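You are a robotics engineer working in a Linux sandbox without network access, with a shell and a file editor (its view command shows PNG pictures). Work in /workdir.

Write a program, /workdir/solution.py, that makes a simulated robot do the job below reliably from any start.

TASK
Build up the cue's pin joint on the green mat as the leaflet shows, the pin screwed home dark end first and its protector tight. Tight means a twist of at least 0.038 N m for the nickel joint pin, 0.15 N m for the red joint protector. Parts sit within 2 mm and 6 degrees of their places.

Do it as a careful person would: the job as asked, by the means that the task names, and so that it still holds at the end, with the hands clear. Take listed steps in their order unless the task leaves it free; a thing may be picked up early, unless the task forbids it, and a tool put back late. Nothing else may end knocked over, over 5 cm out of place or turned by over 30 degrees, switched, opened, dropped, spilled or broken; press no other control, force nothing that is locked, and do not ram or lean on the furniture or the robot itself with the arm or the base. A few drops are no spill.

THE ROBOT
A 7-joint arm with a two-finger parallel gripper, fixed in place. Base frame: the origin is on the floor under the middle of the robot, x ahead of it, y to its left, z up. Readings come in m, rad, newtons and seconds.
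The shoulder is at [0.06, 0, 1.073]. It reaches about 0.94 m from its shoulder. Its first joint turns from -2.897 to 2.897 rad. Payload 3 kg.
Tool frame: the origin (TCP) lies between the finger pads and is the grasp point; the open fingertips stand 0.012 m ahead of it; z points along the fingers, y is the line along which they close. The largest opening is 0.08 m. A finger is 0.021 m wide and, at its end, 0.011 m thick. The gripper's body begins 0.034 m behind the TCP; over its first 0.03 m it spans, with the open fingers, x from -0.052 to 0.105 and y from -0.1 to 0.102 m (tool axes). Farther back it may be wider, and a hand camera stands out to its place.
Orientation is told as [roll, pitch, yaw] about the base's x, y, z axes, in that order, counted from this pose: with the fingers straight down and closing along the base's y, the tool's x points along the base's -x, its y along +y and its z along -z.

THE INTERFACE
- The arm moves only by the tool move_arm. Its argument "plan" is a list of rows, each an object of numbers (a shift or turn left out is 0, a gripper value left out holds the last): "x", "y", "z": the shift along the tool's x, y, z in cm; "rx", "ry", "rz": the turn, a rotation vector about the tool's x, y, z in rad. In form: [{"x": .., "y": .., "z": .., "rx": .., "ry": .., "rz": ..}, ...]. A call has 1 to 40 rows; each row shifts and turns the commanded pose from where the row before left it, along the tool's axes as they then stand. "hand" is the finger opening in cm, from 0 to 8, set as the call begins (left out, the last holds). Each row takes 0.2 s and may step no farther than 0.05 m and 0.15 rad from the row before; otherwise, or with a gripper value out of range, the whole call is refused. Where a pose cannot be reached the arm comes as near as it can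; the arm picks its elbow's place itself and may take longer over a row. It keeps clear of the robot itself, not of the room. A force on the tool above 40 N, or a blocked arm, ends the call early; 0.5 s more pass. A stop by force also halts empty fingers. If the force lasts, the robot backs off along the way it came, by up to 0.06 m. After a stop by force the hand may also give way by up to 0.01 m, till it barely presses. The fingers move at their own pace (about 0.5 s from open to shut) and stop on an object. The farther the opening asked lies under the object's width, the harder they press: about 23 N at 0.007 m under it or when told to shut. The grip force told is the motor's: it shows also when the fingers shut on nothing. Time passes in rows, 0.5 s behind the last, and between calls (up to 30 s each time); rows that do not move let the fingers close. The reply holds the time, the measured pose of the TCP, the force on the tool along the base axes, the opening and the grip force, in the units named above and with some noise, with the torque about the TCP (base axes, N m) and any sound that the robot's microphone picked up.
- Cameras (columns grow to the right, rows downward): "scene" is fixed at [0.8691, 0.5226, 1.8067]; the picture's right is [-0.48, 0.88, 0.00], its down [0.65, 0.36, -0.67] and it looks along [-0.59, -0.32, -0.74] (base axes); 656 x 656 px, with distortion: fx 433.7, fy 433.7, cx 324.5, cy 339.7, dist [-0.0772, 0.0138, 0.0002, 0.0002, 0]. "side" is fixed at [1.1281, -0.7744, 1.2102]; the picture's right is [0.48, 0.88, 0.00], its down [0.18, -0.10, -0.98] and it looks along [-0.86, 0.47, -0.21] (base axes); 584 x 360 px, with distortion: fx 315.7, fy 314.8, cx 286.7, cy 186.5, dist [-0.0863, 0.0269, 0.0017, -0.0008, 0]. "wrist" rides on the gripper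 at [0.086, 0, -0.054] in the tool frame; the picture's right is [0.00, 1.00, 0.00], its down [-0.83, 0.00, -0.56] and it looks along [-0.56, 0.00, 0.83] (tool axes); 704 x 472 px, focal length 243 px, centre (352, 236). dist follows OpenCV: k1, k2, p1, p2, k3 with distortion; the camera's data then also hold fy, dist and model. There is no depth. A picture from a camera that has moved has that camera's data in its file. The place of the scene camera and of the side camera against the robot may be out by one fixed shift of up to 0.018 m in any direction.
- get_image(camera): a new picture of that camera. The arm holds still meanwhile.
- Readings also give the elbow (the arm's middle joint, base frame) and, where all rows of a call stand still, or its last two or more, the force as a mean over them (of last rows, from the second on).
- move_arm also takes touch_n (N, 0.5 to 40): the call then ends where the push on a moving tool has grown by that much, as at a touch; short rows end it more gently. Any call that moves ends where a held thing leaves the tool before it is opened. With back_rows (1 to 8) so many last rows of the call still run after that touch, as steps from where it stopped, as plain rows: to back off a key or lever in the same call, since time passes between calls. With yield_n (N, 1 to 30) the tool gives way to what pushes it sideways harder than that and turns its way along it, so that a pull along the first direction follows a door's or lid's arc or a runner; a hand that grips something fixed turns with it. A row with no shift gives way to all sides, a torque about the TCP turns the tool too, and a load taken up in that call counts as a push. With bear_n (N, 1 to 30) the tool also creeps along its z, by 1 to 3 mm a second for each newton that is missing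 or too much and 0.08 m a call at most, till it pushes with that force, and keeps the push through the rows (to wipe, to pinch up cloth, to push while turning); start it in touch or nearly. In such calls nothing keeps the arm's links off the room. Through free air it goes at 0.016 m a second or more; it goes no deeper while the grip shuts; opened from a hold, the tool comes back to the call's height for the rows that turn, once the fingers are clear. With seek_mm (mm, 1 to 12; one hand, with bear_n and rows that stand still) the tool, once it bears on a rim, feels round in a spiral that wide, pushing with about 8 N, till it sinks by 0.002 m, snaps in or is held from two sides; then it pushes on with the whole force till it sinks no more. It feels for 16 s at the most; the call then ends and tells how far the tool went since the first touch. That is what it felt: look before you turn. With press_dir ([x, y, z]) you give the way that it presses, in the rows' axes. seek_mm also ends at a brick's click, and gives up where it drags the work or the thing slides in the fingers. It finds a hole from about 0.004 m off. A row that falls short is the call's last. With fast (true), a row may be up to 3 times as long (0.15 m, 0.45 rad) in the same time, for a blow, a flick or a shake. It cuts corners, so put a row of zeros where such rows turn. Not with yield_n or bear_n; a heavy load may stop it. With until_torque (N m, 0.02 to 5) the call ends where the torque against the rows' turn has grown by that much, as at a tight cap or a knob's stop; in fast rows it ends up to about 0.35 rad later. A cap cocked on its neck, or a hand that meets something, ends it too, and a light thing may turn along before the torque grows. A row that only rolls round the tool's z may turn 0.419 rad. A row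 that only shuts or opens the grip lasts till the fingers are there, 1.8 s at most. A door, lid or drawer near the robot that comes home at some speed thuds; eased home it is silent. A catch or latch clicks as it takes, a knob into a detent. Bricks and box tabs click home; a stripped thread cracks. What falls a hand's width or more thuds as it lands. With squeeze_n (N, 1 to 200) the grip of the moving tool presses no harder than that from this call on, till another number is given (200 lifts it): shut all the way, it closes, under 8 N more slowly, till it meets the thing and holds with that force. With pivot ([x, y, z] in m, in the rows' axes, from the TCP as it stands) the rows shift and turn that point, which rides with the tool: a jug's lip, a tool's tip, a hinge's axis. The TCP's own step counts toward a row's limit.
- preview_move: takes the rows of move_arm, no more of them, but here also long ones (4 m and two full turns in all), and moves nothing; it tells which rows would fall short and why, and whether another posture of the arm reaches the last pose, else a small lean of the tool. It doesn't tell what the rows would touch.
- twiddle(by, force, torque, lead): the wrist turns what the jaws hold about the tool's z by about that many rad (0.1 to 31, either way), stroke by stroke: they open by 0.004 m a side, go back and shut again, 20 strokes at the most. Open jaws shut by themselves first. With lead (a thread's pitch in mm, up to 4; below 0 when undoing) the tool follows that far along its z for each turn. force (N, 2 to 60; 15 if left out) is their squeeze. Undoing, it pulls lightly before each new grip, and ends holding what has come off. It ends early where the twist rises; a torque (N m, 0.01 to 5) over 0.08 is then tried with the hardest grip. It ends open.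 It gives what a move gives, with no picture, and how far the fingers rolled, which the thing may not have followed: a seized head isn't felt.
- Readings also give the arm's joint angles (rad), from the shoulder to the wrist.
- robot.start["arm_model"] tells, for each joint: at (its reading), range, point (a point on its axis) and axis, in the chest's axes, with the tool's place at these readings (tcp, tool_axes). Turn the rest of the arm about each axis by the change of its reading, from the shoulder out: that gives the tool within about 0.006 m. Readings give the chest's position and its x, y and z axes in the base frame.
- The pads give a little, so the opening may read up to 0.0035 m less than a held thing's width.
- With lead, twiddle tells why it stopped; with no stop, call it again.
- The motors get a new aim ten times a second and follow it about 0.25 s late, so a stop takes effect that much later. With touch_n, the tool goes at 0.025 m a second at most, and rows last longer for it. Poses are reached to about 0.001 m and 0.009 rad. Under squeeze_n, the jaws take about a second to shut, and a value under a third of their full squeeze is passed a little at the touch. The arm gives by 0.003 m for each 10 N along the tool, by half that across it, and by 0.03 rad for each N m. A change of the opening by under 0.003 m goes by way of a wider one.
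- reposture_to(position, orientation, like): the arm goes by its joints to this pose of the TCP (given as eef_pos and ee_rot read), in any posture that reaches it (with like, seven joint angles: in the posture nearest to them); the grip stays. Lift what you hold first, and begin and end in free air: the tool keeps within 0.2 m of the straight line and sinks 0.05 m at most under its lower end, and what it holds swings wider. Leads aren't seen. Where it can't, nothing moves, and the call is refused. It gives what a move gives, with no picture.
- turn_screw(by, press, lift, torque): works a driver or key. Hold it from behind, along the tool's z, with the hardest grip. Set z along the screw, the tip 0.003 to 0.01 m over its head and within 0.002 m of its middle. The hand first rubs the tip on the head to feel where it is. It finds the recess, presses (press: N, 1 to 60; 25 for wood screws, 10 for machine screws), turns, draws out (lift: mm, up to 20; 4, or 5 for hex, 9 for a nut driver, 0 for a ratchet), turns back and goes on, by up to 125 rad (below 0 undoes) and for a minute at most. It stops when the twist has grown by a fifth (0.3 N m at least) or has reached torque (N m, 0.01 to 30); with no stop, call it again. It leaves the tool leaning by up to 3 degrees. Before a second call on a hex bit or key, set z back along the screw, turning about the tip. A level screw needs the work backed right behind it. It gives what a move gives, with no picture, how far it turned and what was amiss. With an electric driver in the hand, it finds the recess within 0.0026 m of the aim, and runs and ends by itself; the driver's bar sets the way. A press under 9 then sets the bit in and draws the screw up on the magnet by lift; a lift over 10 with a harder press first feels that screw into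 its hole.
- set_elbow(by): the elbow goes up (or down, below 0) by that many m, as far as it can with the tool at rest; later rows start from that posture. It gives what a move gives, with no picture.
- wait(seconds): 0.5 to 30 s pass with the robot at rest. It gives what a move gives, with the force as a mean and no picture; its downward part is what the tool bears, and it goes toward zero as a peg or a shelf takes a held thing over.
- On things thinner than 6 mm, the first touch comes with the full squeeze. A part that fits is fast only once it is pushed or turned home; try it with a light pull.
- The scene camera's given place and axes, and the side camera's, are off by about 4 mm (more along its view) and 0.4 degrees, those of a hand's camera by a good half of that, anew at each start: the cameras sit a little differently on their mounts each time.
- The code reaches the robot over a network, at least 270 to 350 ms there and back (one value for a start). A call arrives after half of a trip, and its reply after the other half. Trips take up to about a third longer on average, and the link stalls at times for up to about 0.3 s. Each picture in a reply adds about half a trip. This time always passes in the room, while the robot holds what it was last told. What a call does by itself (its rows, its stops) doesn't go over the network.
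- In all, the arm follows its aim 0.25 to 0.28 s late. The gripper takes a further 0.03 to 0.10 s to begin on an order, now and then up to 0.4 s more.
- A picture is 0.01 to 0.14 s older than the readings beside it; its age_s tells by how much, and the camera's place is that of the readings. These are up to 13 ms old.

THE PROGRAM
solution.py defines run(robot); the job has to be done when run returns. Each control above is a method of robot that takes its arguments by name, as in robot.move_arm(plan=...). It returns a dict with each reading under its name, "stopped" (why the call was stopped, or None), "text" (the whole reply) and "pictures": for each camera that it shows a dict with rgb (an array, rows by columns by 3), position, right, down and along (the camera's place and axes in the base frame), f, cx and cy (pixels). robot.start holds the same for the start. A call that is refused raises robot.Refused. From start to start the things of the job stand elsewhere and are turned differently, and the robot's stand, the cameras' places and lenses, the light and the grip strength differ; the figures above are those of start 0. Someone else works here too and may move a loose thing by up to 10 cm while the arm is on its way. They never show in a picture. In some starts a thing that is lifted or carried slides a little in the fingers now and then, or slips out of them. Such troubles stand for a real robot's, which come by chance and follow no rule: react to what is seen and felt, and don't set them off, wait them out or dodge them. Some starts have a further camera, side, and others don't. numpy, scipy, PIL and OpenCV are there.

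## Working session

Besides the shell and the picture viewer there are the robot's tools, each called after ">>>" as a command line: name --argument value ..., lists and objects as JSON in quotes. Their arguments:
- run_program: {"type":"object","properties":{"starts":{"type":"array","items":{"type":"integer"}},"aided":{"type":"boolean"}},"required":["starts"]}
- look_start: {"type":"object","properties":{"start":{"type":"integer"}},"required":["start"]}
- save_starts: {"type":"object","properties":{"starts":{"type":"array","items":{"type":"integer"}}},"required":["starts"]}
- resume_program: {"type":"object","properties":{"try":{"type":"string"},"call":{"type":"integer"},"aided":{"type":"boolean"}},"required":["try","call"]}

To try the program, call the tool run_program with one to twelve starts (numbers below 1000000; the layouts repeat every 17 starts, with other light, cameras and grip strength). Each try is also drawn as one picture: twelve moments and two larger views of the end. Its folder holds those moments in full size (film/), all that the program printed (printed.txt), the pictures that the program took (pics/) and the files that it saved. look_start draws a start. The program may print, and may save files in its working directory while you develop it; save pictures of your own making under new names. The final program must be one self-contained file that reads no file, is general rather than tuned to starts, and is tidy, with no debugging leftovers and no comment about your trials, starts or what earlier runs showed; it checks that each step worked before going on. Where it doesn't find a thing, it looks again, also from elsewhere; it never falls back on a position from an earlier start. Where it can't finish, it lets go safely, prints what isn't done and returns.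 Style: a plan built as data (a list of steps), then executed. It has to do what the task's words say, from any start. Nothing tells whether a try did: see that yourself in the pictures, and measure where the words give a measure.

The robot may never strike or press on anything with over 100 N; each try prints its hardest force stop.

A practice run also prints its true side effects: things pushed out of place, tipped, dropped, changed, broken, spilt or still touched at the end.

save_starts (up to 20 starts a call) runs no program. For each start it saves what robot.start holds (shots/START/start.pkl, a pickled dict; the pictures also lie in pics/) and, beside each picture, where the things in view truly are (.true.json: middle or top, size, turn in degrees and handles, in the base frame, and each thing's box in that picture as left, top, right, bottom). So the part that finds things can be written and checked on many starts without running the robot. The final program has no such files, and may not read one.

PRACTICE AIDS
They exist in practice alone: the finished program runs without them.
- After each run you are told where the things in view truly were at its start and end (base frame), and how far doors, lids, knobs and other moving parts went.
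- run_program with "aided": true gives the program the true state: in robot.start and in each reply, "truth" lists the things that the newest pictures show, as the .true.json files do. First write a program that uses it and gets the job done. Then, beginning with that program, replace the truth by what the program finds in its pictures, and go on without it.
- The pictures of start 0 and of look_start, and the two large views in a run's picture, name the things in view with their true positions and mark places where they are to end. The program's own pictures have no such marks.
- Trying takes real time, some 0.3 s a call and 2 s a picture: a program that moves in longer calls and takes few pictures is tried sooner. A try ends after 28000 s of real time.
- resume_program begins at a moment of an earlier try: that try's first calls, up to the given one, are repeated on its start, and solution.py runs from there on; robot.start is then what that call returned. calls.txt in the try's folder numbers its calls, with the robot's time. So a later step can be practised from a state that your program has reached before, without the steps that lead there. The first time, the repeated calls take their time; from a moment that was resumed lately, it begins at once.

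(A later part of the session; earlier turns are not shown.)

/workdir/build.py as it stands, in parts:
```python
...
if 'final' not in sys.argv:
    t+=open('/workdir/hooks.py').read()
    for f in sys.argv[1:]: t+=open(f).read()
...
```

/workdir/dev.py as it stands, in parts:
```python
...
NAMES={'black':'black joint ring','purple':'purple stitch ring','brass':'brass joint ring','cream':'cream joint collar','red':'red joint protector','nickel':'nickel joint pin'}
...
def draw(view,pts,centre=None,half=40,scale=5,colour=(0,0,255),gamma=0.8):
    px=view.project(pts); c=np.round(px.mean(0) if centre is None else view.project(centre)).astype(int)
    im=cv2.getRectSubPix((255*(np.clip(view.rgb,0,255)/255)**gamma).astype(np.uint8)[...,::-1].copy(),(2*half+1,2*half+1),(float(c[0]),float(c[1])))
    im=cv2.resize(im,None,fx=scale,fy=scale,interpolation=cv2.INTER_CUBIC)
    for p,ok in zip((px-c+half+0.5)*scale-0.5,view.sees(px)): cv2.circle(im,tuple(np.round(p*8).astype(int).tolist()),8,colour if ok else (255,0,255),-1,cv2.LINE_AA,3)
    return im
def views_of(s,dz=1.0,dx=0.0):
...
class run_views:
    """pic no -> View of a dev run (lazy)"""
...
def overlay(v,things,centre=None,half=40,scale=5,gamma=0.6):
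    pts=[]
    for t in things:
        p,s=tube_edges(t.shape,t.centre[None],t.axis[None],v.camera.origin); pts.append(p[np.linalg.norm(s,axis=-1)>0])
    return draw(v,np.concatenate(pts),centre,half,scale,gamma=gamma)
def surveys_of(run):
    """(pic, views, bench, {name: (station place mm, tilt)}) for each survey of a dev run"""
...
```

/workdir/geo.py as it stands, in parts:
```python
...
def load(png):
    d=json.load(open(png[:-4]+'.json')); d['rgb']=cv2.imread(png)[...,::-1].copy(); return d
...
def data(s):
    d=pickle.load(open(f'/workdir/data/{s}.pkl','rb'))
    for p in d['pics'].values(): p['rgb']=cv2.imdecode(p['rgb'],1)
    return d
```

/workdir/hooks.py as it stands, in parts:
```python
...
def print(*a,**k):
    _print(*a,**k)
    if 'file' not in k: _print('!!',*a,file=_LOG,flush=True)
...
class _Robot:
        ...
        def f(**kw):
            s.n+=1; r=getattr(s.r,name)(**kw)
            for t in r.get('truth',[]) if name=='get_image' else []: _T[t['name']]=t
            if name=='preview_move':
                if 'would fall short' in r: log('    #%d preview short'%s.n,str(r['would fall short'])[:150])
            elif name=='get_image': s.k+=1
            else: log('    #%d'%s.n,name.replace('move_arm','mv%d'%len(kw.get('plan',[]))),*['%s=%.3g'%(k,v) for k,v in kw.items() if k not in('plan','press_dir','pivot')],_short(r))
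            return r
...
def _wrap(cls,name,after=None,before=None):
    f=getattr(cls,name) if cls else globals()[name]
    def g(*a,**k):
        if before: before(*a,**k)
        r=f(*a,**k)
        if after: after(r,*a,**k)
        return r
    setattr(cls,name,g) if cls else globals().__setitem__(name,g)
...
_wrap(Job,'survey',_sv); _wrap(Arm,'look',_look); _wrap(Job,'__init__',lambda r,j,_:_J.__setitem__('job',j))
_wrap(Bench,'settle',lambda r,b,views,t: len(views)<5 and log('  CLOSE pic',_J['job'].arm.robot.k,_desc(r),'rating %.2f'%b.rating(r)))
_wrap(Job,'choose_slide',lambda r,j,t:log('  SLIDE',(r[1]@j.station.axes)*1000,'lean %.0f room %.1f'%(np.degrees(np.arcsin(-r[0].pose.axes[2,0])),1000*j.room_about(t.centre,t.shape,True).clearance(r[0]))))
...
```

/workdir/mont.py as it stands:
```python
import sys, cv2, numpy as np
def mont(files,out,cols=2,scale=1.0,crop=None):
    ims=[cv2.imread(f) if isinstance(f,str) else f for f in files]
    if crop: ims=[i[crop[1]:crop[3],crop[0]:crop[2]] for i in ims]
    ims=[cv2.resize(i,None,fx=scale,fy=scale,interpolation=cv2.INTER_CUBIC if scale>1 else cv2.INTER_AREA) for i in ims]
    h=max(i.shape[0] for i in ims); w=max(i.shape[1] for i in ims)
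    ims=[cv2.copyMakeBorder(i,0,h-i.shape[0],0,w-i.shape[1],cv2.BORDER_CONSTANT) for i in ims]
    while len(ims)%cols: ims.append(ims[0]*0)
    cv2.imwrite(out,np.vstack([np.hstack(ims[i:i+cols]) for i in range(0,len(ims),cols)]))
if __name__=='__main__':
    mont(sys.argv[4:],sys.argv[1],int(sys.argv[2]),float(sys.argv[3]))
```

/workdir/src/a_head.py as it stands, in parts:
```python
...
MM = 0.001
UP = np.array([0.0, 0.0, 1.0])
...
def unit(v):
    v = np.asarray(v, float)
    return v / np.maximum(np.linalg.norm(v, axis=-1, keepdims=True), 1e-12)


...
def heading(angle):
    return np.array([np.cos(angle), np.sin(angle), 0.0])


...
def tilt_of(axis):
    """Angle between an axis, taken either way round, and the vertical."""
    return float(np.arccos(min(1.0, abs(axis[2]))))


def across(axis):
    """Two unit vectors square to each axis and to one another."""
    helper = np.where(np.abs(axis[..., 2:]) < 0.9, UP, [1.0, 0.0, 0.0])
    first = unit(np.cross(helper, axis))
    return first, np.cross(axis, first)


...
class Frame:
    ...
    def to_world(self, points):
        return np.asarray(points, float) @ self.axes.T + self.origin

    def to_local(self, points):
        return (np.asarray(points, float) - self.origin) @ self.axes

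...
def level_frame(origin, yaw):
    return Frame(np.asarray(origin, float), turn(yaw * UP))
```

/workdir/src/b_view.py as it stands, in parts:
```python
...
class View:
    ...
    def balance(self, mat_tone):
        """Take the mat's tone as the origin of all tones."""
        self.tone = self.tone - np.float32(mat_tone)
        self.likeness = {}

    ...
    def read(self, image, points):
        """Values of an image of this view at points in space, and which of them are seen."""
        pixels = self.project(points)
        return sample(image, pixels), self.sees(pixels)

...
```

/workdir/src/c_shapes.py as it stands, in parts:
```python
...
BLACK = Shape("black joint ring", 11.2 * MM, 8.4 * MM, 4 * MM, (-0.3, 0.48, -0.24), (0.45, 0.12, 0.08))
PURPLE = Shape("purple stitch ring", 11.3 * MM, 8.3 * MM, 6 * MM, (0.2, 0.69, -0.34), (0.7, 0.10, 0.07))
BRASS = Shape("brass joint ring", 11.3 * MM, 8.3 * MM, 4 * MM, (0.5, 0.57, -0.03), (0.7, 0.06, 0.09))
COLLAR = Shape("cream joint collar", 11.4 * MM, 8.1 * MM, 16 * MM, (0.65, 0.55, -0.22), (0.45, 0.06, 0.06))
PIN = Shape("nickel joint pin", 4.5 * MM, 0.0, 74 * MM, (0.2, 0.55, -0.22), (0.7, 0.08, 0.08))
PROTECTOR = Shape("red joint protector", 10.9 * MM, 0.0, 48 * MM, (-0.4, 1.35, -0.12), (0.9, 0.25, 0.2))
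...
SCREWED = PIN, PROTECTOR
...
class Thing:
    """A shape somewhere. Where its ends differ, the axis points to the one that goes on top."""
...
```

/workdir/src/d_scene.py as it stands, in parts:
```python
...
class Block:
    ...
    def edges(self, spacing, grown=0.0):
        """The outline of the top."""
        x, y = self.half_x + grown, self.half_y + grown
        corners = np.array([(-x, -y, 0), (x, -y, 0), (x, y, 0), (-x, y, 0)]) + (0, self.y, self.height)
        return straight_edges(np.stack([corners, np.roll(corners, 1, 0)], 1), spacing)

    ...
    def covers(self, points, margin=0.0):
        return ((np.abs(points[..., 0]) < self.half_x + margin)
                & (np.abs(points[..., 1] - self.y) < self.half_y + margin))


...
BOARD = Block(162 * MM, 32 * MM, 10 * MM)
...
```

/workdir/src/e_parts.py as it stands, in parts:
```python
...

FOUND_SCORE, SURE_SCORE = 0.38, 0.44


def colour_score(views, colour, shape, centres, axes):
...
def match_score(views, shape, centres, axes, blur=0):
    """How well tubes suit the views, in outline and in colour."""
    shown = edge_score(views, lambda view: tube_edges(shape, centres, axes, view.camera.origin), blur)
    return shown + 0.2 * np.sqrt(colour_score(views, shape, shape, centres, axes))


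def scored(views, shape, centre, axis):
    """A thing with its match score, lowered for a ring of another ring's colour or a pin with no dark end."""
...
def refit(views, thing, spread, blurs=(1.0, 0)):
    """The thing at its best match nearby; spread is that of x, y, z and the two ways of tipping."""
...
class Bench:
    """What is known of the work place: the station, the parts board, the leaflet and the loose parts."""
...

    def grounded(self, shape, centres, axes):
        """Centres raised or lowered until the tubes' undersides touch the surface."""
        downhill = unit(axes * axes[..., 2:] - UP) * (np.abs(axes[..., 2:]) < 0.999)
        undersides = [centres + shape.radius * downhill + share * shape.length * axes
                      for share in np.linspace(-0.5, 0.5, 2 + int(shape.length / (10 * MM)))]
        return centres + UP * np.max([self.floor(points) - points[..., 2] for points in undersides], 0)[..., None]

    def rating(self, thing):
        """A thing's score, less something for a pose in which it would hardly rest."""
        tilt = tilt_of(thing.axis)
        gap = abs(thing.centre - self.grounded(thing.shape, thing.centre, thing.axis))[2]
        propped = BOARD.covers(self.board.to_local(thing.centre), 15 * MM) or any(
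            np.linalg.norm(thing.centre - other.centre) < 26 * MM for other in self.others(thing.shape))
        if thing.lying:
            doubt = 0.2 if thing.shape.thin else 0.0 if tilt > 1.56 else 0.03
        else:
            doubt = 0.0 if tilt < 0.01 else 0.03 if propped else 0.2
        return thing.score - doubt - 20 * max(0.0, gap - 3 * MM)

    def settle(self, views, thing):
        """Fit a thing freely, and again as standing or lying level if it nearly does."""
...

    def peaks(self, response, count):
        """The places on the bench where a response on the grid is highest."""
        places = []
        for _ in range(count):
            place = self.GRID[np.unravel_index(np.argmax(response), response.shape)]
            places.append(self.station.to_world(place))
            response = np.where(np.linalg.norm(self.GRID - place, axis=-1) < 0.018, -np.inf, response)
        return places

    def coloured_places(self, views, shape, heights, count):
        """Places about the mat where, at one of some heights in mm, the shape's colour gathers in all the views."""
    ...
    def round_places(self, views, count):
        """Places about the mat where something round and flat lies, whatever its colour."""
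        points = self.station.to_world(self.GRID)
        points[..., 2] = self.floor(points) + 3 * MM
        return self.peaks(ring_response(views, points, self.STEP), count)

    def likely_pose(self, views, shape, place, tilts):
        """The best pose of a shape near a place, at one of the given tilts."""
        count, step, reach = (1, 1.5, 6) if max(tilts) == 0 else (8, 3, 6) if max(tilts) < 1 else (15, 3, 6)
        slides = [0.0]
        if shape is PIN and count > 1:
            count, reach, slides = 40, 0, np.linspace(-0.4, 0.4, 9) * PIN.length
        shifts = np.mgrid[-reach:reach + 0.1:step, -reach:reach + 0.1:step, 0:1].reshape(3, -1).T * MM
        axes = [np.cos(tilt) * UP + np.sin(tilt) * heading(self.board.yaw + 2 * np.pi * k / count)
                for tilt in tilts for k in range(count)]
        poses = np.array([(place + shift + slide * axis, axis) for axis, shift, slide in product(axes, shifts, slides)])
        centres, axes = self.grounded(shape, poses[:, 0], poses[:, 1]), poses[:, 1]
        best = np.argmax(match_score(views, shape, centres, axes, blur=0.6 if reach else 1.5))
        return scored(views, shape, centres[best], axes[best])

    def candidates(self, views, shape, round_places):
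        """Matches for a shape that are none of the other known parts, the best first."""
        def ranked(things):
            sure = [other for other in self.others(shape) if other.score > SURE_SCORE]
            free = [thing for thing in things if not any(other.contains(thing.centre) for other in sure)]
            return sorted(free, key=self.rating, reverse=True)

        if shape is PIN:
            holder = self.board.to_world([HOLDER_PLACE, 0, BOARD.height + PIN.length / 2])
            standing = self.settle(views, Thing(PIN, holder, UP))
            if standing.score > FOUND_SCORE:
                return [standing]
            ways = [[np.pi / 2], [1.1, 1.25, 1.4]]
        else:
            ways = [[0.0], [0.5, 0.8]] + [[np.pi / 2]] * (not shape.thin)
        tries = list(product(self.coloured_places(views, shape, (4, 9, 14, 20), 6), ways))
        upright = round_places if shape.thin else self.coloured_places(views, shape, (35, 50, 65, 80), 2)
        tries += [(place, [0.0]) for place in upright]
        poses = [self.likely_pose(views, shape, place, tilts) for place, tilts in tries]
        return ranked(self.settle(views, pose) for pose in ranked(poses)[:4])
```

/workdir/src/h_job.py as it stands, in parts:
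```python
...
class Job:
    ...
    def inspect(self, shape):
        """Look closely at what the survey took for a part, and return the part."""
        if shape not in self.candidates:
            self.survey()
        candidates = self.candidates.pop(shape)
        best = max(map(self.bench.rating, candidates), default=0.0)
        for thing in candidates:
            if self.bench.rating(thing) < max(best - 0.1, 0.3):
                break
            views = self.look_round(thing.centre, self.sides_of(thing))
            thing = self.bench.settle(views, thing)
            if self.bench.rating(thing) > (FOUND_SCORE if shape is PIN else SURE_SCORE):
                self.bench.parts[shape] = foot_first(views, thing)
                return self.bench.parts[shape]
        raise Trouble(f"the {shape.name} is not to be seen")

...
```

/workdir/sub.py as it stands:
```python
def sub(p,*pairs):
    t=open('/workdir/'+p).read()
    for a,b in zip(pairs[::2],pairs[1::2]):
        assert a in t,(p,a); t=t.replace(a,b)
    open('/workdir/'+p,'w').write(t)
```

```bash
cd /workdir && cat > /tmp/t1.py <<'E'
exec(open('/workdir/dev.py').read())
V=run_views('runs/040_start116'); views=[V[k] for k in (23,24,25)]
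k,make,where=next(surveys_of('runs/040_start116')); sv,bench=make()
t0=Thing(BRASS,np.array([240.6,469,746.6])*MM,UP)
res=[]
for tilt in (0.2,0.5,0.8,1.0):
  for a in np.arange(8)*np.pi/4:
    ax=np.cos(tilt)*UP+np.sin(tilt)*heading(a)
    t=refit(views,Thing(BRASS,np.array([240.6,468,748.6])*MM,ax),[2.5*MM,2.5*MM,2*MM,.15,.15]); res.append(t)
res.sort(key=lambda t:-t.score)
for t in res[:8]: print(t.centre*1000,t.axis,np.degrees(tilt_of(t.axis)).round(),round(t.score,2))
lp=bench.likely_pose(views,BRASS,t0.centre,[0.5,0.8]); print('likely',lp.centre*1000,lp.axis,lp.score)
ims=[np.hstack([overlay(v,[res[0]],half=35,scale=5) for v in views]),np.hstack([draw(v,np.array([[0,0,0.]]),res[0].centre,35,5,gamma=.6) for v in views])]
cv2.imwrite('v/a.png',np.vstack(ims))
E
python /tmp/t1.py
```

```text
[240.88 467.04 749.98] [-0.02 -0.7   0.72] 44.0 0.6
[240.91 467.03 749.97] [-0.02 -0.69  0.72] 44.0 0.6
[240.91 467.01 750.06] [-0.02 -0.71  0.7 ] 45.0 0.6
[240.81 467.32 749.89] [-0.07 -0.67  0.74] 42.0 0.6
[240.58 467.14 750.19] [ 0.1  -0.68  0.73] 43.0 0.6
[240.82 467.29 749.92] [-0.08 -0.67  0.73] 43.0 0.6
[240.77 467.06 750.33] [ 0.08 -0.66  0.75] 42.0 0.6
[240.89 467.35 749.97] [-0.09 -0.68  0.73] 43.0 0.59
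likely [240.6  466.   749.23] [ 0.   -0.72  0.7 ] 0.523772259012941
```

View /workdir/v/a.png

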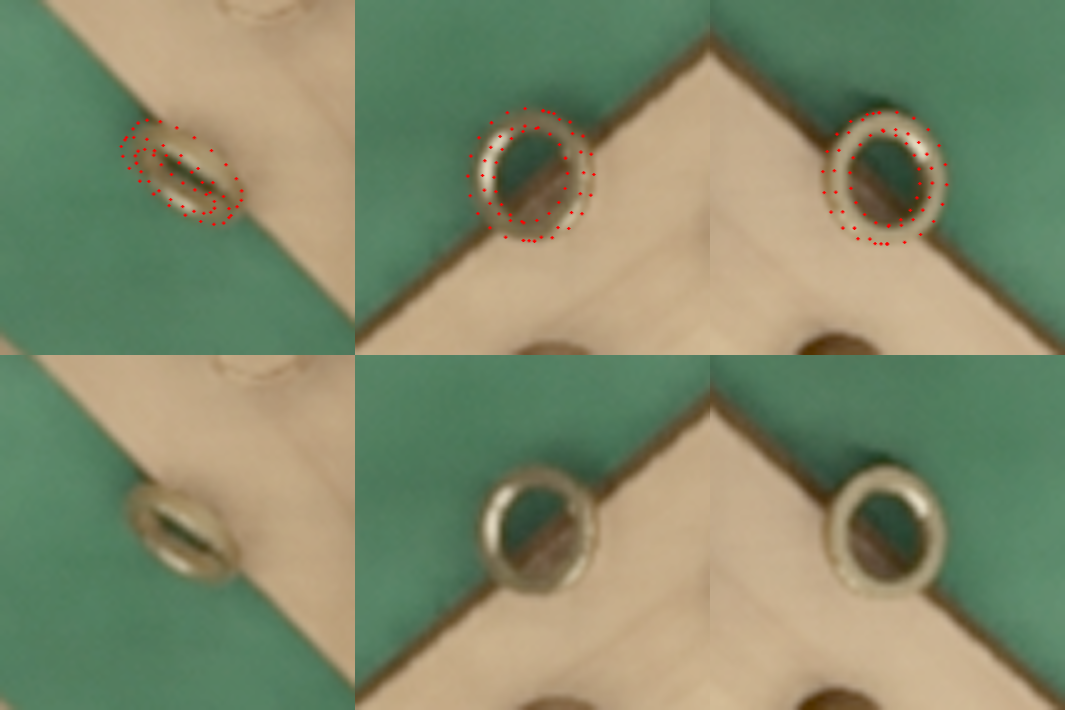

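```bash
cd /workdir && cat /tmp/all.sh /tmp/f.py; ls /tmp/*.py; ls runs | tr '\n' ' '; df -h /workdir | tail -1; nproc; free -g
```

```text
export OMP_NUM_THREADS=1 OPENBLAS_NUM_THREADS=1; cd /workdir; python $1 0 1 2 3 4 5 6 7 8 > /tmp/o1 2>&1 & python $1 9 10 11 12 13 14 15 16 > /tmp/o2 2>&1; wait; cat /tmp/o1 /tmp/o2
exec(open('/workdir/dev.py').read())
ST=pickle.load(open('stations.pkl','rb'))
SH=dict(red=PROTECTOR,cream=COLLAR,purple=PURPLE,brass=BRASS,black=BLACK,nickel=PIN)
out={}
for s in map(int,sys.argv[1:]):
    d,V=views_of(s); T=d['truth']; o,yw,bo,by,tone=ST[s]; st=level_frame(o,yw); t0=time.time()
    for v in V.values(): v.balance(tone)
    vs=[V[k] for k in ['s1','s3','s2','s0','s4']]; line=''; B=Bench(st,level_frame(bo,by),pickle.load(open('leaflets.pkl','rb'))[s]); rp=B.round_places(vs,10)
    for k,sh in SH.items():
        fits=B.candidates(vs,sh,rp); f=fits[0]; B.parts[sh]=f; t=T[NAMES[k]]; out[s,k]=(f.centre,f.axis,f.score)
        e=(f.centre-t['centre'])*1000
        rank=([i for i,p in enumerate(rp) if np.hypot(*(p-t['centre'])[:2])<.006]+[-1])[0]
        other=[B.rating(g) for g in fits if np.linalg.norm(g.centre-t['centre'])>0.015]
        line+=' | %s%d %.1f %+.1f t%.0f/%.0f s%.2f%s'%(k[:3],rank,np.hypot(*e[:2]),e[2],np.degrees(tilt_of(f.axis)),t.get('tilt') or 0,f.score,' (%.2f)'%max(other) if other else '')
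    print(s,line,'%.0fs'%(time.time()-t0),flush=True)
pickle.dump(out,open('/tmp/found%s.pkl'%sys.argv[1],'wb'))
/tmp/a.py
/tmp/arr.py
/tmp/arr2.py
/tmp/arr3.py
/tmp/arr4.py
/tmp/b.py
/tmp/b1.py
/tmp/b2.py
/tmp/b3.py
/tmp/bad.py
/tmp/c.py
/tmp/c2.py
/tmp/cal.py
/tmp/cv.py
/tmp/d.py
/tmp/e.py
/tmp/ed.py
/tmp/f.py
/tmp/g.py
/tmp/g4.py
/tmp/gr.py
/tmp/h.py
/tmp/h2.py
/tmp/h3.py
/tmp/hv.py
/tmp/hv2.py
/tmp/hv3.py
/tmp/i.py
/tmp/j.py
/tmp/k.py
/tmp/l.py
/tmp/l2.py
/tmp/l3.py
/tmp/l93.py
/tmp/mc.py
/tmp/mc2.py
/tmp/mem.py
/tmp/mv.py
/tmp/p.py
/tmp/pe.py
/tmp/pe2.py
/tmp/pe3.py
/tmp/pe4.py
/tmp/pr.py
/tmp/pr2.py
/tmp/pv.py
/tmp/pv2.py
/tmp/r.py
/tmp/s1.py
/tmp/t1.py
/tmp/tr.py
/tmp/v.py
/tmp/v2.py
002_start0 003_start0 004_start0 005_start0 006_start0 007_start0 008_start10 009_start0 009_start1 009_start2 009_start3 009_start4 009_start5 009_start6 009_start7 009_start8 010_start10 010_start11 010_start12 010_start13 010_start14 010_start15 010_start16 010_start9 011_start0 012_start10 013_start10 014_start10 015_start10 016_start10 017_start0 018_start0 019_start0 020_start0 021_start10 022_start11 022_start19 022_start27 023_start27 023_start44 024_start0 024_start1 024_start14 024_start3 024_start4 024_start8 025_start0 026_start34 026_start38 026_start39 026_start40 026_start41 026_start43 026_start46 026_start47 026_start48 026_start49 027_start34 027_start38 027_start39 027_start40 027_start43 027_start46 027_start47 027_start48 027_start49 028_start53 028_start56 028_start57 028_start60 028_start62 028_start67 029_start70 029_start73 029_start77 029_start79 030_start70 030_start77 030_start79 030_start80 031_start85 031_start86 031_start87 031_start88 031_start89 031_start90 031_start91 031_start92 031_start93 032_start89 033_start100 033_start101 033_start94 033_start95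 033_start96 033_start97 033_start98 033_start99 034_start94 034_start95 035_start94 035_start95 035_start96 036_start94 036_start95 037_start48 037_start85 037_start86 037_start88 037_start90 037_start93 038_start90 038_start92 038_start93 038_start94 038_start99 039_start86 039_start90 039_start93 039_start94 040_start102 040_start105 040_start106 040_start107 040_start110 040_start115 040_start116 040_start117 /dev/vda        252G  3.3G   78G   5% /
2
               total        used        free      shared  buff/cache   available
Mem:               3           0           3           0           0           3
Swap:              0           0           0
```

```bash
cd /workdir && cat > /tmp/sv.py <<'E'
exec(open('/workdir/dev.py').read())
import os
SH=dict(red=PROTECTOR,cream=COLLAR,purple=PURPLE,black=BLACK,brass=BRASS,nickel=PIN)
for run in sys.argv[1:]:
    s=int(run.split('start')[1]); T=data(s%17)['truth']; t0=time.time()
    k,make,where=next(surveys_of('runs/'+run)); vs,B=make(); rp=B.round_places(vs,12); line=''
    for k,sh in SH.items():
        fits=B.candidates(vs,sh,rp); f=fits[0]; B.parts[sh]=f; t=T[NAMES[k]]
        e=np.linalg.norm(f.centre-t['centre'])*1000; tt=t.get('tilt') or 0; ft=np.degrees(tilt_of(f.axis))
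        if e>2.5 or abs(ft-tt)>8 or B.rating(f)<(0.5 if sh is not PIN else 0.42): line+=' | %s e%.1f t%.0f/%.0f r%.2f'%(k,e,ft,tt,B.rating(f))
    print(run,s%17,line,'%.0fs'%(time.time()-t0),flush=True)
E
export OMP_NUM_THREADS=1 OPENBLAS_NUM_THREADS=1
R=$(ls runs | grep -E '^(031|033|037|038|040)'); A=$(echo "$R" | sed -n '1~2p'); B=$(echo "$R" | sed -n '2~2p')
python /tmp/sv.py $A > /tmp/o1 2>&1 & python /tmp/sv.py $B > /tmp/o2 2>&1; wait; cat /tmp/o1 /tmp/o2 | sort > /tmp/sv_before; cat /tmp/sv_before
```

```text
                                                     ~~~~^^
                                                     ~~~~^^
    k,make,where=next(surveys_of('runs/'+run)); vs,B=make(); rp=B.round_places(vs,12); line=''
    k,make,where=next(surveys_of('runs/'+run)); vs,B=make(); rp=B.round_places(vs,12); line=''
  File "/tmp/sv.py", line 6, in <module>
  File "/tmp/sv.py", line 6, in <module>
  File "<string>", line 39, in __getitem__
  File "<string>", line 39, in __getitem__
  File "<string>", line 58, in make
  File "<string>", line 58, in make
IndexError: list index out of range
IndexError: list index out of range
Traceback (most recent call last):
Traceback (most recent call last):
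```

```bash
cd /workdir && for r in runs/03[1-9]* runs/040*; do echo -n "$r:$(ls $r/pics | wc -l) "; done; echo; ls runs/031_start85 runs/031_start85/pics | head -30
```

```text
runs/031_start85:0 runs/031_start86:0 runs/031_start87:0 runs/031_start88:0 runs/031_start89:0 runs/031_start90:0 runs/031_start91:0 runs/031_start92:0 runs/031_start93:0 runs/032_start89:0 runs/033_start100:0 runs/033_start101:0 runs/033_start94:0 runs/033_start95:0 runs/033_start96:0 runs/033_start97:0 runs/033_start98:0 runs/033_start99:0 runs/034_start94:0 runs/034_start95:0 runs/035_start94:414 runs/035_start95:400 runs/035_start96:432 runs/036_start94:264 runs/036_start95:264 runs/037_start48:180 runs/037_start85:168 runs/037_start86:152 runs/037_start88:176 runs/037_start90:144 runs/037_start93:242 runs/038_start90:42 runs/038_start92:46 runs/038_start93:42 runs/038_start94:42 runs/038_start99:68 runs/039_start86:424 runs/039_start90:416 runs/039_start93:524 runs/039_start94:398 runs/040_start102:142 runs/040_start105:142 runs/040_start106:150 runs/040_start107:138 runs/040_start110:158 runs/040_start115:138 runs/040_start116:188 runs/040_start117:144 
runs/031_start85:
calls.txt
film.png
log.txt
printed.txt
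solution.py
views.pklls: cannot access 'runs/031_start85/pics': No such file or directory
ls: cannot access 'runs/031_start86/pics': No such file or directory
ls: cannot access 'runs/031_start87/pics': No such file or directory
ls: cannot access 'runs/031_start88/pics': No such file or directory
ls: cannot access 'runs/031_start89/pics': No such file or directory
ls: cannot access 'runs/031_start90/pics': No such file or directory
ls: cannot access 'runs/031_start91/pics': No such file or directory
ls: cannot access 'runs/031_start92/pics': No such file or directory
ls: cannot access 'runs/031_start93/pics': No such file or directory
ls: cannot access 'runs/032_start89/pics': No such file or directory
ls: cannot access 'runs/033_start100/pics': No such file or directory
ls: cannot access 'runs/033_start101/pics': No such file or directory
ls: cannot access 'runs/033_start94/pics': No such file or directory
ls: cannot access 'runs/033_start95/pics': No such file or directory
ls: cannot access 'runs/033_start96/pics': No such file or directory
ls: cannot access 'runs/033_start97/pics': No such file or directory
ls: cannot access 'runs/033_start98/pics': No such file or directory
ls: cannot access 'runs/033_start99/pics': No such file or directory
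ls: cannot access 'runs/034_start94/pics': No such file or directory
ls: cannot access 'runs/034_start95/pics': No such file or directory
ls: cannot access 'runs/031_start85/pics': No such file or directory
```

```bash
cd /workdir && cat > /tmp/svall.sh <<'E'
cd /workdir; export OMP_NUM_THREADS=1 OPENBLAS_NUM_THREADS=1
R=$(for r in runs/*; do [ -d $r/pics ] && [ -f $r/views.pkl ] && [ $(ls $r/pics | wc -l) -gt 30 ] && basename $r; done | grep -E "$1"); A=$(echo "$R" | sed -n '1~2p'); B=$(echo "$R" | sed -n '2~2p')
python /tmp/sv.py $A > /tmp/o1 2>&1 & python /tmp/sv.py $B > /tmp/o2 2>&1; wait; cat /tmp/o1 /tmp/o2 | sort
E
bash /tmp/svall.sh '^(037|038|040)' | tee /tmp/sv_before
```

```text
Still running in the background as job /tmp/bash_jobs.1000/565d2a7eeea9 (pid 3362).
```

```bash
cat /tmp/sv_before
```

```text
037_start48 14  | brass e7.1 t0/45 r0.40 63s
037_start85 0  59s
037_start86 1  58s
037_start88 3  55s
037_start90 5  54s
037_start93 8  57s
038_start90 5  56s
038_start92 7  | purple e2.7 t0/0 r0.68 | brass e2.7 t0/0 r0.74 | nickel e2.6 t0/0 r0.53 52s
038_start93 8  62s
038_start94 9  61s
038_start99 14  | brass e208.4 t0/45 r0.34 58s
040_start102 0  58s
040_start105 3  63s
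040_start106 4  58s
040_start107 5  70s
040_start110 8  70s
040_start115 13  59s
040_start116 14  | brass e3.1 t11/45 r0.39 65s
040_start117 15  53s
```

```bash
cd /workdir && python - <<'E'
from sub import sub
sub('src/e_parts.py','''FOUND_SCORE, SURE_SCORE = 0.38, 0.44
''','''FOUND_SCORE, SURE_SCORE = 0.38, 0.44
LEANS = [0.5, 0.8]
''','''            ways = [[0.0], [0.5, 0.8]] + [[np.pi / 2]] * (not shape.thin)
''','''            ways = [[0.0], LEANS] + [[np.pi / 2]] * (not shape.thin)
''','''        tries += [(place, [0.0]) for place in upright]
''','''        tries += [(place, [0.0]) for place in upright]
        tries += [(place, LEANS) for place in upright if shape.thin and self.at_board_edge(place)]
''','''    def grounded(self, shape, centres, axes):''','''    def at_board_edge(self, place):
        local = self.board.to_local(place)
        return BOARD.covers(local, 15 * MM) and not BOARD.covers(local, -8 * MM)

    def grounded(self, shape, centres, axes):''','''        propped = BOARD.covers(self.board.to_local(thing.centre), 15 * MM) or any(''','''        propped = BOARD.covers(self.board.to_local(thing.centre), 15 * MM) or any(''','''    def peaks(self, response, count):''','''    def confirm(self, views, thing):
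        """The best fit of a thing to close views, a tube being tried from a leaning pose as well."""
        guesses = [thing]
        if thing.shape not in SCREWED:
            guesses.append(self.likely_pose(views, thing.shape, thing.centre, LEANS))
        return max((self.settle(views, guess) for guess in guesses), key=self.rating)

    def peaks(self, response, count):''')
sub('src/h_job.py','thing = self.bench.settle(views, thing)','thing = self.bench.confirm(views, thing)')
sub('hooks.py',"_wrap(Bench,'settle',lambda r,b,views,t: len(views)<5 and","_wrap(Bench,'confirm',lambda r,b,views,t: len(views)<5 and")
E
bash /tmp/svall.sh '^(037_start48|038_start99|040_start116|040_start117|040_start106|040_start115)'
cat > /tmp/t2.py <<'E'
exec(open('/workdir/dev.py').read())
for run in ('037_start48','038_start99','040_start116'):
    k,make,where=next(surveys_of('runs/'+run)); vs,B=make(); rp=B.round_places(vs,12); t=data(14)['truth']['brass joint ring']['centre']
    print(run,[round(np.hypot(*(p-t)[:2])*1000) for p in rp],[round(np.hypot(*(p-t)[:2])*1000) for p in B.coloured_places(vs,BRASS,(4,9,14,20),6)])
    r=refit(vs,Thing(BRASS,np.array(t),unit([0,-1,1])),[2*MM]*3+[.1,.1]); print(r.score,r.centre-t,r.axis)
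E
python /tmp/t2.py
```

```text
037_start48 14  47s
038_start99 14  | brass e208.4 t0/45 r0.34 46s
040_start106 4  47s
040_start115 13  48s
040_start116 14  43s
040_start117 15  41s
037_start48 [205, 162, 135, 94, 188, 85, 43, 2, 46, 224, 211, 204] [170, 324, 260, 225, 164, 220]
0.6414275567430553 [-0.  0.  0.] [ 0.01 -0.71  0.7 ]
038_start99 [205, 166, 91, 193, 187, 135, 46, 85, 43, 223, 205, 118] [169, 221, 262, 326, 155, 297]
0.515259333952049 [0. 0. 0.] [-0.05 -0.79  0.62]
040_start116 [205, 164, 93, 187, 135, 86, 1, 44, 192, 47, 207, 166] [172, 374, 263, 167, 323, 234]
0.54512941556835 [0. 0. 0.] [ 0.06 -0.73  0.68]
```

```bash
cd /workdir && python - <<'E'
from sub import sub
sub('src/e_parts.py','''        tries += [(place, LEANS) for place in upright if shape.thin and self.at_board_edge(place)]
''','','''    def at_board_edge(self, place):
        local = self.board.to_local(place)
        return BOARD.covers(local, 15 * MM) and not BOARD.covers(local, -8 * MM)

''','','''        poses = np.array([(place + shift + slide * axis, axis) for axis, shift, slide in product(axes, shifts, slides)])
        centres, axes = self.grounded(shape, poses[:, 0], poses[:, 1]), poses[:, 1]
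        best = np.argmax(match_score(views, shape, centres, axes, blur=0.6 if reach else 1.5))
        return scored(views, shape, centres[best], axes[best])
''','''        poses = np.array([(place + shift + slide * axis, axis) for axis, shift, slide in product(axes, shifts, slides)])
        return self.best_pose(views, shape, poses[:, 0], poses[:, 1], 0.6 if reach else 1.5)

    def leaning_pose(self, views, shape):
        """The best pose of a ring that leans on the board's edge."""
        points, steps = BOARD.edges(3 * MM)
        points, outward = self.board.to_world(points), unit(np.cross(UP, steps)) @ self.board.axes.T
        poses = [(points + out * MM * outward, np.cos(tilt) * UP + np.sin(tilt) * outward)
                 for tilt, out in ((0.47, 10), (0.63, 7), (0.8, 4), (0.95, 3))]
        return self.best_pose(views, shape, *map(np.concatenate, zip(*poses)), 0.6)

    def best_pose(self, views, shape, places, axes, blur):
        centres = self.grounded(shape, places, axes)
        best = np.argmax(match_score(views, shape, centres, axes, blur))
        return scored(views, shape, centres[best], axes[best])
''','''        poses = [self.likely_pose(views, shape, place, tilts) for place, tilts in tries]
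''','''        poses = [self.likely_pose(views, shape, place, tilts) for place, tilts in tries]
        poses += [self.leaning_pose(views, shape)] if shape.thin else []
''')
E
cat > /tmp/t2.py <<'E'
exec(open('/workdir/dev.py').read())
p,s=BOARD.edges(3*MM); print(p[0],unit(np.cross(UP,s))[0])
for run,sh in (('037_start48',BRASS),('038_start99',BRASS),('040_start116',BRASS),('040_start117',PURPLE),('040_start106',PURPLE),('040_start105',BLACK),('040_start105',BRASS),('040_start102',BRASS)):
    k,make,where=next(surveys_of('runs/'+run)); vs,B=make(); t=data(int(run.split('start')[1])%17)['truth'][sh.name]
    r=B.leaning_pose(vs,sh); q=B.settle(vs,r); print(run,round(r.score,2),(r.centre-t['centre'])*1000,round(B.rating(q),2),(q.centre-t['centre'])*1000,np.degrees(tilt_of(q.axis)).round(),t['tilt'])
E
python /tmp/t2.py
```

```text
[-0.16 -0.03  0.01] [-1.  0.  0.]
037_start48 0.55 [-1.5  -0.07  0.71] 0.61 [-0.25  0.08  1.45] 45.0 45
038_start99 0.46 [-0.59  0.49  0.25] 0.48 [0.52 0.95 1.09] 46.0 45
040_start116 0.5 [-1.17  0.32  0.23] 0.52 [0.19 0.65 0.69] 48.0 45
040_start117 0.57 [-0.32  1.32 -0.45] 0.59 [-0.28 -0.05  1.19] 31.0 32
040_start106 0.53 [-0.84 -2.3  -0.77] 0.6 [-0.19 -1.15 -0.37] 38.0 40
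040_start105 0.66 [ 0.03  0.81 -0.53] 0.67 [ 0.38  0.55 -1.47] 26.0 27
040_start105 0.28 [-115.97   23.81    4.52] 0.28 [-115.61   23.52    3.45] 26.0 0
040_start102 0.38 [ 271.8  -126.81    4.69] 0.39 [ 271.2  -128.16    6.46] 18.0 0
```

```bash
cd /workdir && timeout 570 bash /tmp/all.sh /tmp/f.py | cut -c1-250
```

```text
0  | red-1 1.3 -0.5 t90/90 s0.80 (0.45) | cre-1 1.0 -1.0 t29/31 s0.77 (0.47) | pur2 0.9 -0.4 t0/0 s0.73 (0.49) | bra1 1.0 -0.4 t0/0 s0.81 (0.43) | bla0 0.7 -0.4 t0/0 s0.81 (0.33) | nic8 0.8 -1.4 t0/0 s0.52 51s
1  | red1 1.4 -0.5 t0/0 s0.70 (0.45) | cre-1 0.5 -0.5 t0/0 s0.67 (0.49) | pur0 0.2 -0.5 t0/0 s0.70 (0.20) | bra2 0.8 +2.1 t28/28 s0.66 | bla4 1.7 -0.5 t0/0 s0.59 (0.31) | nic9 0.2 -1.5 t0/0 s0.48 42s
2  | red4 0.4 -0.5 t0/0 s0.78 (0.42) | cre3 0.7 -0.5 t0/0 s0.82 (0.52) | pur2 0.7 -0.5 t0/0 s0.70 (0.43) | bra0 0.6 -0.5 t0/0 s0.82 | bla1 0.2 -0.5 t0/0 s0.69 (0.30) | nic-1 0.8 -1.5 t0/0 s0.53 50s
3  | red-1 2.2 -0.3 t0/0 s0.64 | cre3 1.1 -0.0 t11/11 s0.71 (0.44) | pur1 1.3 -0.3 t0/0 s0.63 (0.36) | bra0 0.6 -0.3 t0/0 s0.74 (0.28) | bla2 0.2 -1.1 t27/27 s0.66 | nic4 0.7 -1.3 t0/0 s0.47 43s
4  | red1 0.2 -0.5 t0/0 s0.72 (0.52) | cre-1 0.4 -0.1 t90/90 s0.65 | pur6 1.3 +0.9 t39/40 s0.54 | bra2 102.0 -2.6 t54/0 s0.48 (0.45) | bla0 0.3 -0.5 t0/0 s0.67 (0.42) | nic5 1.7 -1.5 t0/0 s0.47 41s
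5  | red3 0.7 -0.4 t0/0 s0.77 (0.49) | cre-1 0.6 -0.4 t0/0 s0.75 (0.49) | pur2 0.4 -0.4 t0/0 s0.70 (0.40) | bra0 0.2 -0.4 t0/0 s0.81 (0.31) | bla1 1.0 -0.4 t0/0 s0.57 (0.32) | nic6 0.6 -1.4 t0/0 s0.52 53s
6  | red2 0.6 -0.3 t0/0 s0.75 (0.57) | cre-1 0.4 -0.3 t0/0 s0.78 (0.48) | pur1 0.4 -0.3 t0/0 s0.74 (0.37) | bra9 1.3 -0.3 t0/0 s0.58 (0.35) | bla0 0.1 -0.3 t0/0 s0.68 (0.34) | nic8 0.3 -1.3 t0/0 s0.53 53s
7  | red3 1.0 +0.0 t0/0 s0.73 (0.50) | cre1 0.3 +0.0 t0/0 s0.81 (0.39) | pur2 0.2 +0.0 t0/0 s0.67 (0.34) | bra0 0.6 +0.0 t0/0 s0.75 (0.27) | bla5 0.4 +1.1 t30/28 s0.56 | nic8 0.7 -1.0 t0/0 s0.49 41s
8  | red3 1.4 -0.6 t0/0 s0.82 (0.49) | cre4 0.5 -0.6 t0/0 s0.83 (0.44) | pur2 0.4 -0.6 t0/0 s0.78 (0.22) | bra0 0.4 -0.6 t0/0 s0.74 (0.35) | bla1 0.9 -0.6 t0/0 s0.72 (0.32) | nic-1 1.2 -1.6 t0/0 s0.54 49s
9  | red4 1.4 +0.4 t0/0 s0.68 (0.44) | cre3 2.1 +0.4 t0/0 s0.79 (0.49) | pur2 0.5 +0.4 t0/0 s0.73 (0.44) | bra0 0.2 +0.4 t0/0 s0.83 (0.30) | bla1 0.8 +0.4 t0/0 s0.67 (0.29) | nic-1 2.2 -0.6 t0/0 s0.49 50s
10  | red3 0.2 -0.6 t0/0 s0.72 (0.39) | cre4 0.2 -0.6 t0/0 s0.74 (0.46) | pur1 0.9 -0.6 t0/0 s0.72 (0.21) | bra2 0.9 -0.6 t0/0 s0.73 (0.36) | bla0 0.3 -0.6 t0/0 s0.63 (0.39) | nic-1 0.3 -1.6 t0/0 s0.48 48s
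11  | red3 0.9 +0.0 t0/0 s0.80 (0.44) | cre5 0.9 +0.0 t0/0 s0.77 (0.49) | pur2 0.6 +0.0 t0/0 s0.70 (0.45) | bra0 0.7 +0.0 t0/0 s0.85 (0.39) | bla1 0.5 +0.0 t0/0 s0.72 (0.43) | nic9 0.6 -1.0 t0/0 s0.48 48s
12  | red3 1.1 -0.5 t0/0 s0.81 (0.49) | cre-1 0.6 -0.5 t0/0 s0.72 | pur2 1.1 -0.5 t0/0 s0.70 (0.40) | bra0 0.0 -0.5 t0/0 s0.84 (0.39) | bla1 1.0 -0.5 t0/0 s0.77 (0.35) | nic7 0.6 -1.5 t0/0 s0.54 44s
13  | red2 1.4 +0.1 t0/0 s0.79 (0.42) | cre3 1.0 +0.1 t0/0 s0.77 (0.42) | pur4 1.2 +0.1 t0/0 s0.69 (0.20) | bra1 1.0 +0.1 t0/0 s0.58 (0.36) | bla0 1.1 +0.1 t0/0 s0.75 (0.33) | nic-1 0.9 -0.9 t0/0 s0.53 40s
14  | red5 0.4 -0.2 t0/0 s0.80 (0.48) | cre-1 1.4 -0.2 t0/0 s0.72 (0.41) | pur1 0.5 -0.2 t0/0 s0.72 (0.46) | bra2 0.5 +0.8 t45/45 s0.69 | bla0 0.9 -0.2 t0/0 s0.79 (0.35) | nic9 0.3 -1.2 t0/0 s0.56 50s
15  | red2 0.8 -0.0 t0/0 s0.81 | cre-1 0.3 +1.1 t28/31 s0.75 (0.43) | pur7 0.2 +1.1 t32/32 s0.63 | bra1 0.1 -0.0 t0/0 s0.63 | bla0 0.5 -0.0 t0/0 s0.77 (0.30) | nic9 0.6 -1.0 t0/0 s0.52 49s
16  | red2 0.8 -0.3 t0/0 s0.80 (0.48) | cre5 0.4 -0.3 t0/0 s0.77 (0.48) | pur1 0.7 -0.3 t0/0 s0.70 (0.43) | bra0 0.7 -0.3 t0/0 s0.81 | bla3 0.3 -0.3 t0/0 s0.70 (0.32) | nic-1 0.6 -1.3 t0/0 s0.53 46s
```

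```bash
cd /workdir && cat > /tmp/t3.py <<'E'
exec(open('/workdir/dev.py').read())
ST=pickle.load(open('stations.pkl','rb')); s=4
d,V=views_of(s); T=d['truth']; o,yw,bo,by,tone=ST[s]; st=level_frame(o,yw)
for v in V.values(): v.balance(tone)
vs=[V[k] for k in ['s1','s3','s2','s0','s4']]; B=Bench(st,level_frame(bo,by),pickle.load(open('leaflets.pkl','rb'))[s]); rp=B.round_places(vs,12)
for sh in (PROTECTOR,COLLAR,PURPLE,BLACK,BRASS):
    fits=B.candidates(vs,sh,rp); B.parts[sh]=fits[0]
    print(sh.name,T[sh.name]['centre'],[((f.centre*1000).round(),round(np.degrees(tilt_of(f.axis))),round(B.rating(f),2)) for f in fits])
f=B.settle(vs,B.leaning_pose(vs,BRASS)); print(f, B.board.to_local(f.centre))
cv2.imwrite('v/a.png',np.hstack([overlay(v,[f],half=25,scale=5) for v in vs]))
E
python /tmp/t3.py
```

```text
red joint protector [0.341, 0.393, 0.764] [(array([341., 393., 763.]), 0, np.float64(0.72)), (array([341., 393., 763.]), 0, np.float64(0.72)), (array([355., 395., 750.]), 90, np.float64(0.52)), (array([347., 394., 764.]), 19, np.float64(0.4))]
cream joint collar [0.288, 0.564, 0.751] [(array([288., 564., 751.]), 90, np.float64(0.65)), (array([289., 564., 751.]), 90, np.float64(0.65)), (array([289., 566., 747.]), 0, np.float64(0.55)), (array([289., 566., 747.]), 0, np.float64(0.55))]
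purple stitch ring [0.081, 0.527, 0.749] [(array([ 80., 526., 750.]), 39, np.float64(0.51)), (array([ 80., 526., 750.]), 38, np.float64(0.5)), (array([ 82., 528., 742.]), 0, np.float64(0.43)), (array([ 82., 528., 742.]), 0, np.float64(0.43))]
black joint ring [0.059, 0.384, 0.742] [(array([ 59., 384., 741.]), 0, np.float64(0.67)), (array([ 59., 384., 741.]), 0, np.float64(0.67)), (array([ 79., 530., 741.]), 0, np.float64(0.42)), (array([ 79., 530., 741.]), 0, np.float64(0.42))]
brass joint ring [0.197, 0.517, 0.752] [(array([ 99., 544., 749.]), 54, np.float64(0.45)), (array([126., 546., 750.]), 54, np.float64(0.44)), (array([197., 518., 751.]), 0, np.float64(0.38))]
Thing(shape=Shape(name='brass joint ring', radius=0.011300000000000001, bore=0.0083, length=0.004, tone=(0.5, 0.57, -0.03), spread=(0.7, 0.06, 0.09)), centre=array([0.13, 0.55, 0.75]), axis=array([0.  , 0.81, 0.58]), score=np.float64(0.471067666106333)) [-0.12  0.03  0.01]
```

View /workdir/v/a.png

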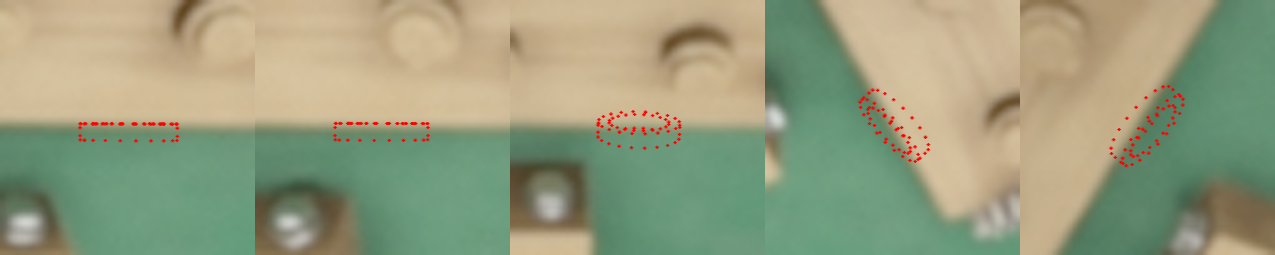

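```bash
cd /workdir && cat > /tmp/t4.py <<'E'
exec(open('/workdir/dev.py').read())
ST=pickle.load(open('stations.pkl','rb'))
def echo(vs,t):
    a=across(t.axis)[0]*t.shape.radius*1.3
    return match_score(vs,t.shape,np.array([t.centre-a,t.centre+a]),np.tile(t.axis,(2,1)))
for s in map(int,sys.argv[1:]):
    d,V=views_of(s); T=d['truth']; o,yw,bo,by,tone=ST[s]; st=level_frame(o,yw)
    for v in V.values(): v.balance(tone)
    vs=[V[k] for k in ['s1','s3','s2','s0','s4']]; B=Bench(st,level_frame(bo,by),pickle.load(open('leaflets.pkl','rb'))[s]); line=''
    for sh in (PURPLE,BLACK,BRASS):
        f=B.settle(vs,B.leaning_pose(vs,sh)); near=[n[:3] for n in NAMES.values() if np.linalg.norm(f.centre-T[n]['centre'])<0.015]
        line+=' | %s %s t%.0f r%.2f echo %s'%(sh.name[:3],'TRUE' if sh.name[:3] in near else near or 'FALSE',np.degrees(tilt_of(f.axis)),B.rating(f),echo(vs,f))
    print(s,line,flush=True)
E
bash /tmp/all.sh /tmp/t4.py
```

```text
0  | pur FALSE t21 r0.39 echo [0.13 0.32] | bla FALSE t26 r0.38 echo [0.13 0.31] | bra FALSE t20 r0.36 echo [0.14 0.32]
1  | pur ['bra'] t26 r0.27 echo [0.2 0.2] | bla ['bra'] t27 r0.30 echo [0.22 0.17] | bra TRUE t28 r0.63 echo [0.26 0.21]
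2  | pur ['bra'] t0 r0.43 echo [0.1  0.08] | bla ['bra'] t0 r0.46 echo [0.1  0.07] | bra TRUE t0 r0.82 echo [0.11 0.1 ]
3  | pur ['bla'] t25 r0.31 echo [0.14 0.1 ] | bla TRUE t27 r0.63 echo [0.09 0.24] | bra ['bla'] t25 r0.24 echo [0.14 0.09]
4  | pur TRUE t38 r0.50 echo [0.23 0.24] | bla ['pur'] t41 r0.48 echo [0.22 0.23] | bra FALSE t54 r0.44 echo [0.46 0.48]
5  | pur TRUE t0 r0.70 echo [0.14 0.2 ] | bla ['pur'] t0 r0.42 echo [0.15 0.21] | bra FALSE t64 r0.31 echo [0.36 0.44]
6  | pur FALSE t61 r-0.01 echo [0.12 0.28] | bla FALSE t64 r0.05 echo [0.19 0.31] | bra FALSE t64 r0.27 echo [0.4  0.47]
7  | pur ['bla'] t30 r0.21 echo [0.19 0.18] | bla TRUE t30 r0.53 echo [0.2  0.21] | bra ['bla'] t28 r0.21 echo [0.2 0.2]
8  | pur FALSE t44 r0.33 echo [0.34 0.38] | bla FALSE t65 r0.03 echo [0.36 0.33] | bra FALSE t54 r0.37 echo [0.25 0.36]
9  | pur FALSE t39 r0.37 echo [0.39 0.38] | bla FALSE t42 r0.29 echo [0.41 0.42] | bra FALSE t43 r0.19 echo [0.39 0.39]
10  | pur FALSE t52 r0.19 echo [0.31 0.3 ] | bla FALSE t52 r0.32 echo [0.3  0.33] | bra FALSE t53 r0.36 echo [0.38 0.35]
11  | pur FALSE t42 r0.45 echo [0.37 0.42] | bla FALSE t40 r0.43 echo [0.38 0.41] | bra FALSE t40 r0.39 echo [0.41 0.41]
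12  | pur FALSE t54 r0.33 echo [0.34 0.35] | bla FALSE t50 r0.33 echo [0.35 0.38] | bra FALSE t48 r0.35 echo [0.33 0.41]
13  | pur TRUE t66 r0.32 echo [0.3  0.25] | bla FALSE t52 r0.33 echo [0.31 0.33] | bra FALSE t53 r0.34 echo [0.33 0.36]
14  | pur ['bra'] t47 r0.27 echo [0.14 0.14] | bla ['bra'] t45 r0.33 echo [0.15 0.14] | bra TRUE t45 r0.66 echo [0.17 0.16]
15  | pur TRUE t32 r0.60 echo [0.27 0.26] | bla ['pur'] t37 r0.57 echo [0.25 0.21] | bra TRUE t0 r0.63 echo [0.16 0.18]
16  | pur ['bra'] t0 r0.43 echo [0.1  0.09] | bla ['bra'] t0 r0.46 echo [0.1  0.09] | bra TRUE t0 r0.81 echo [0.13 0.12]
```

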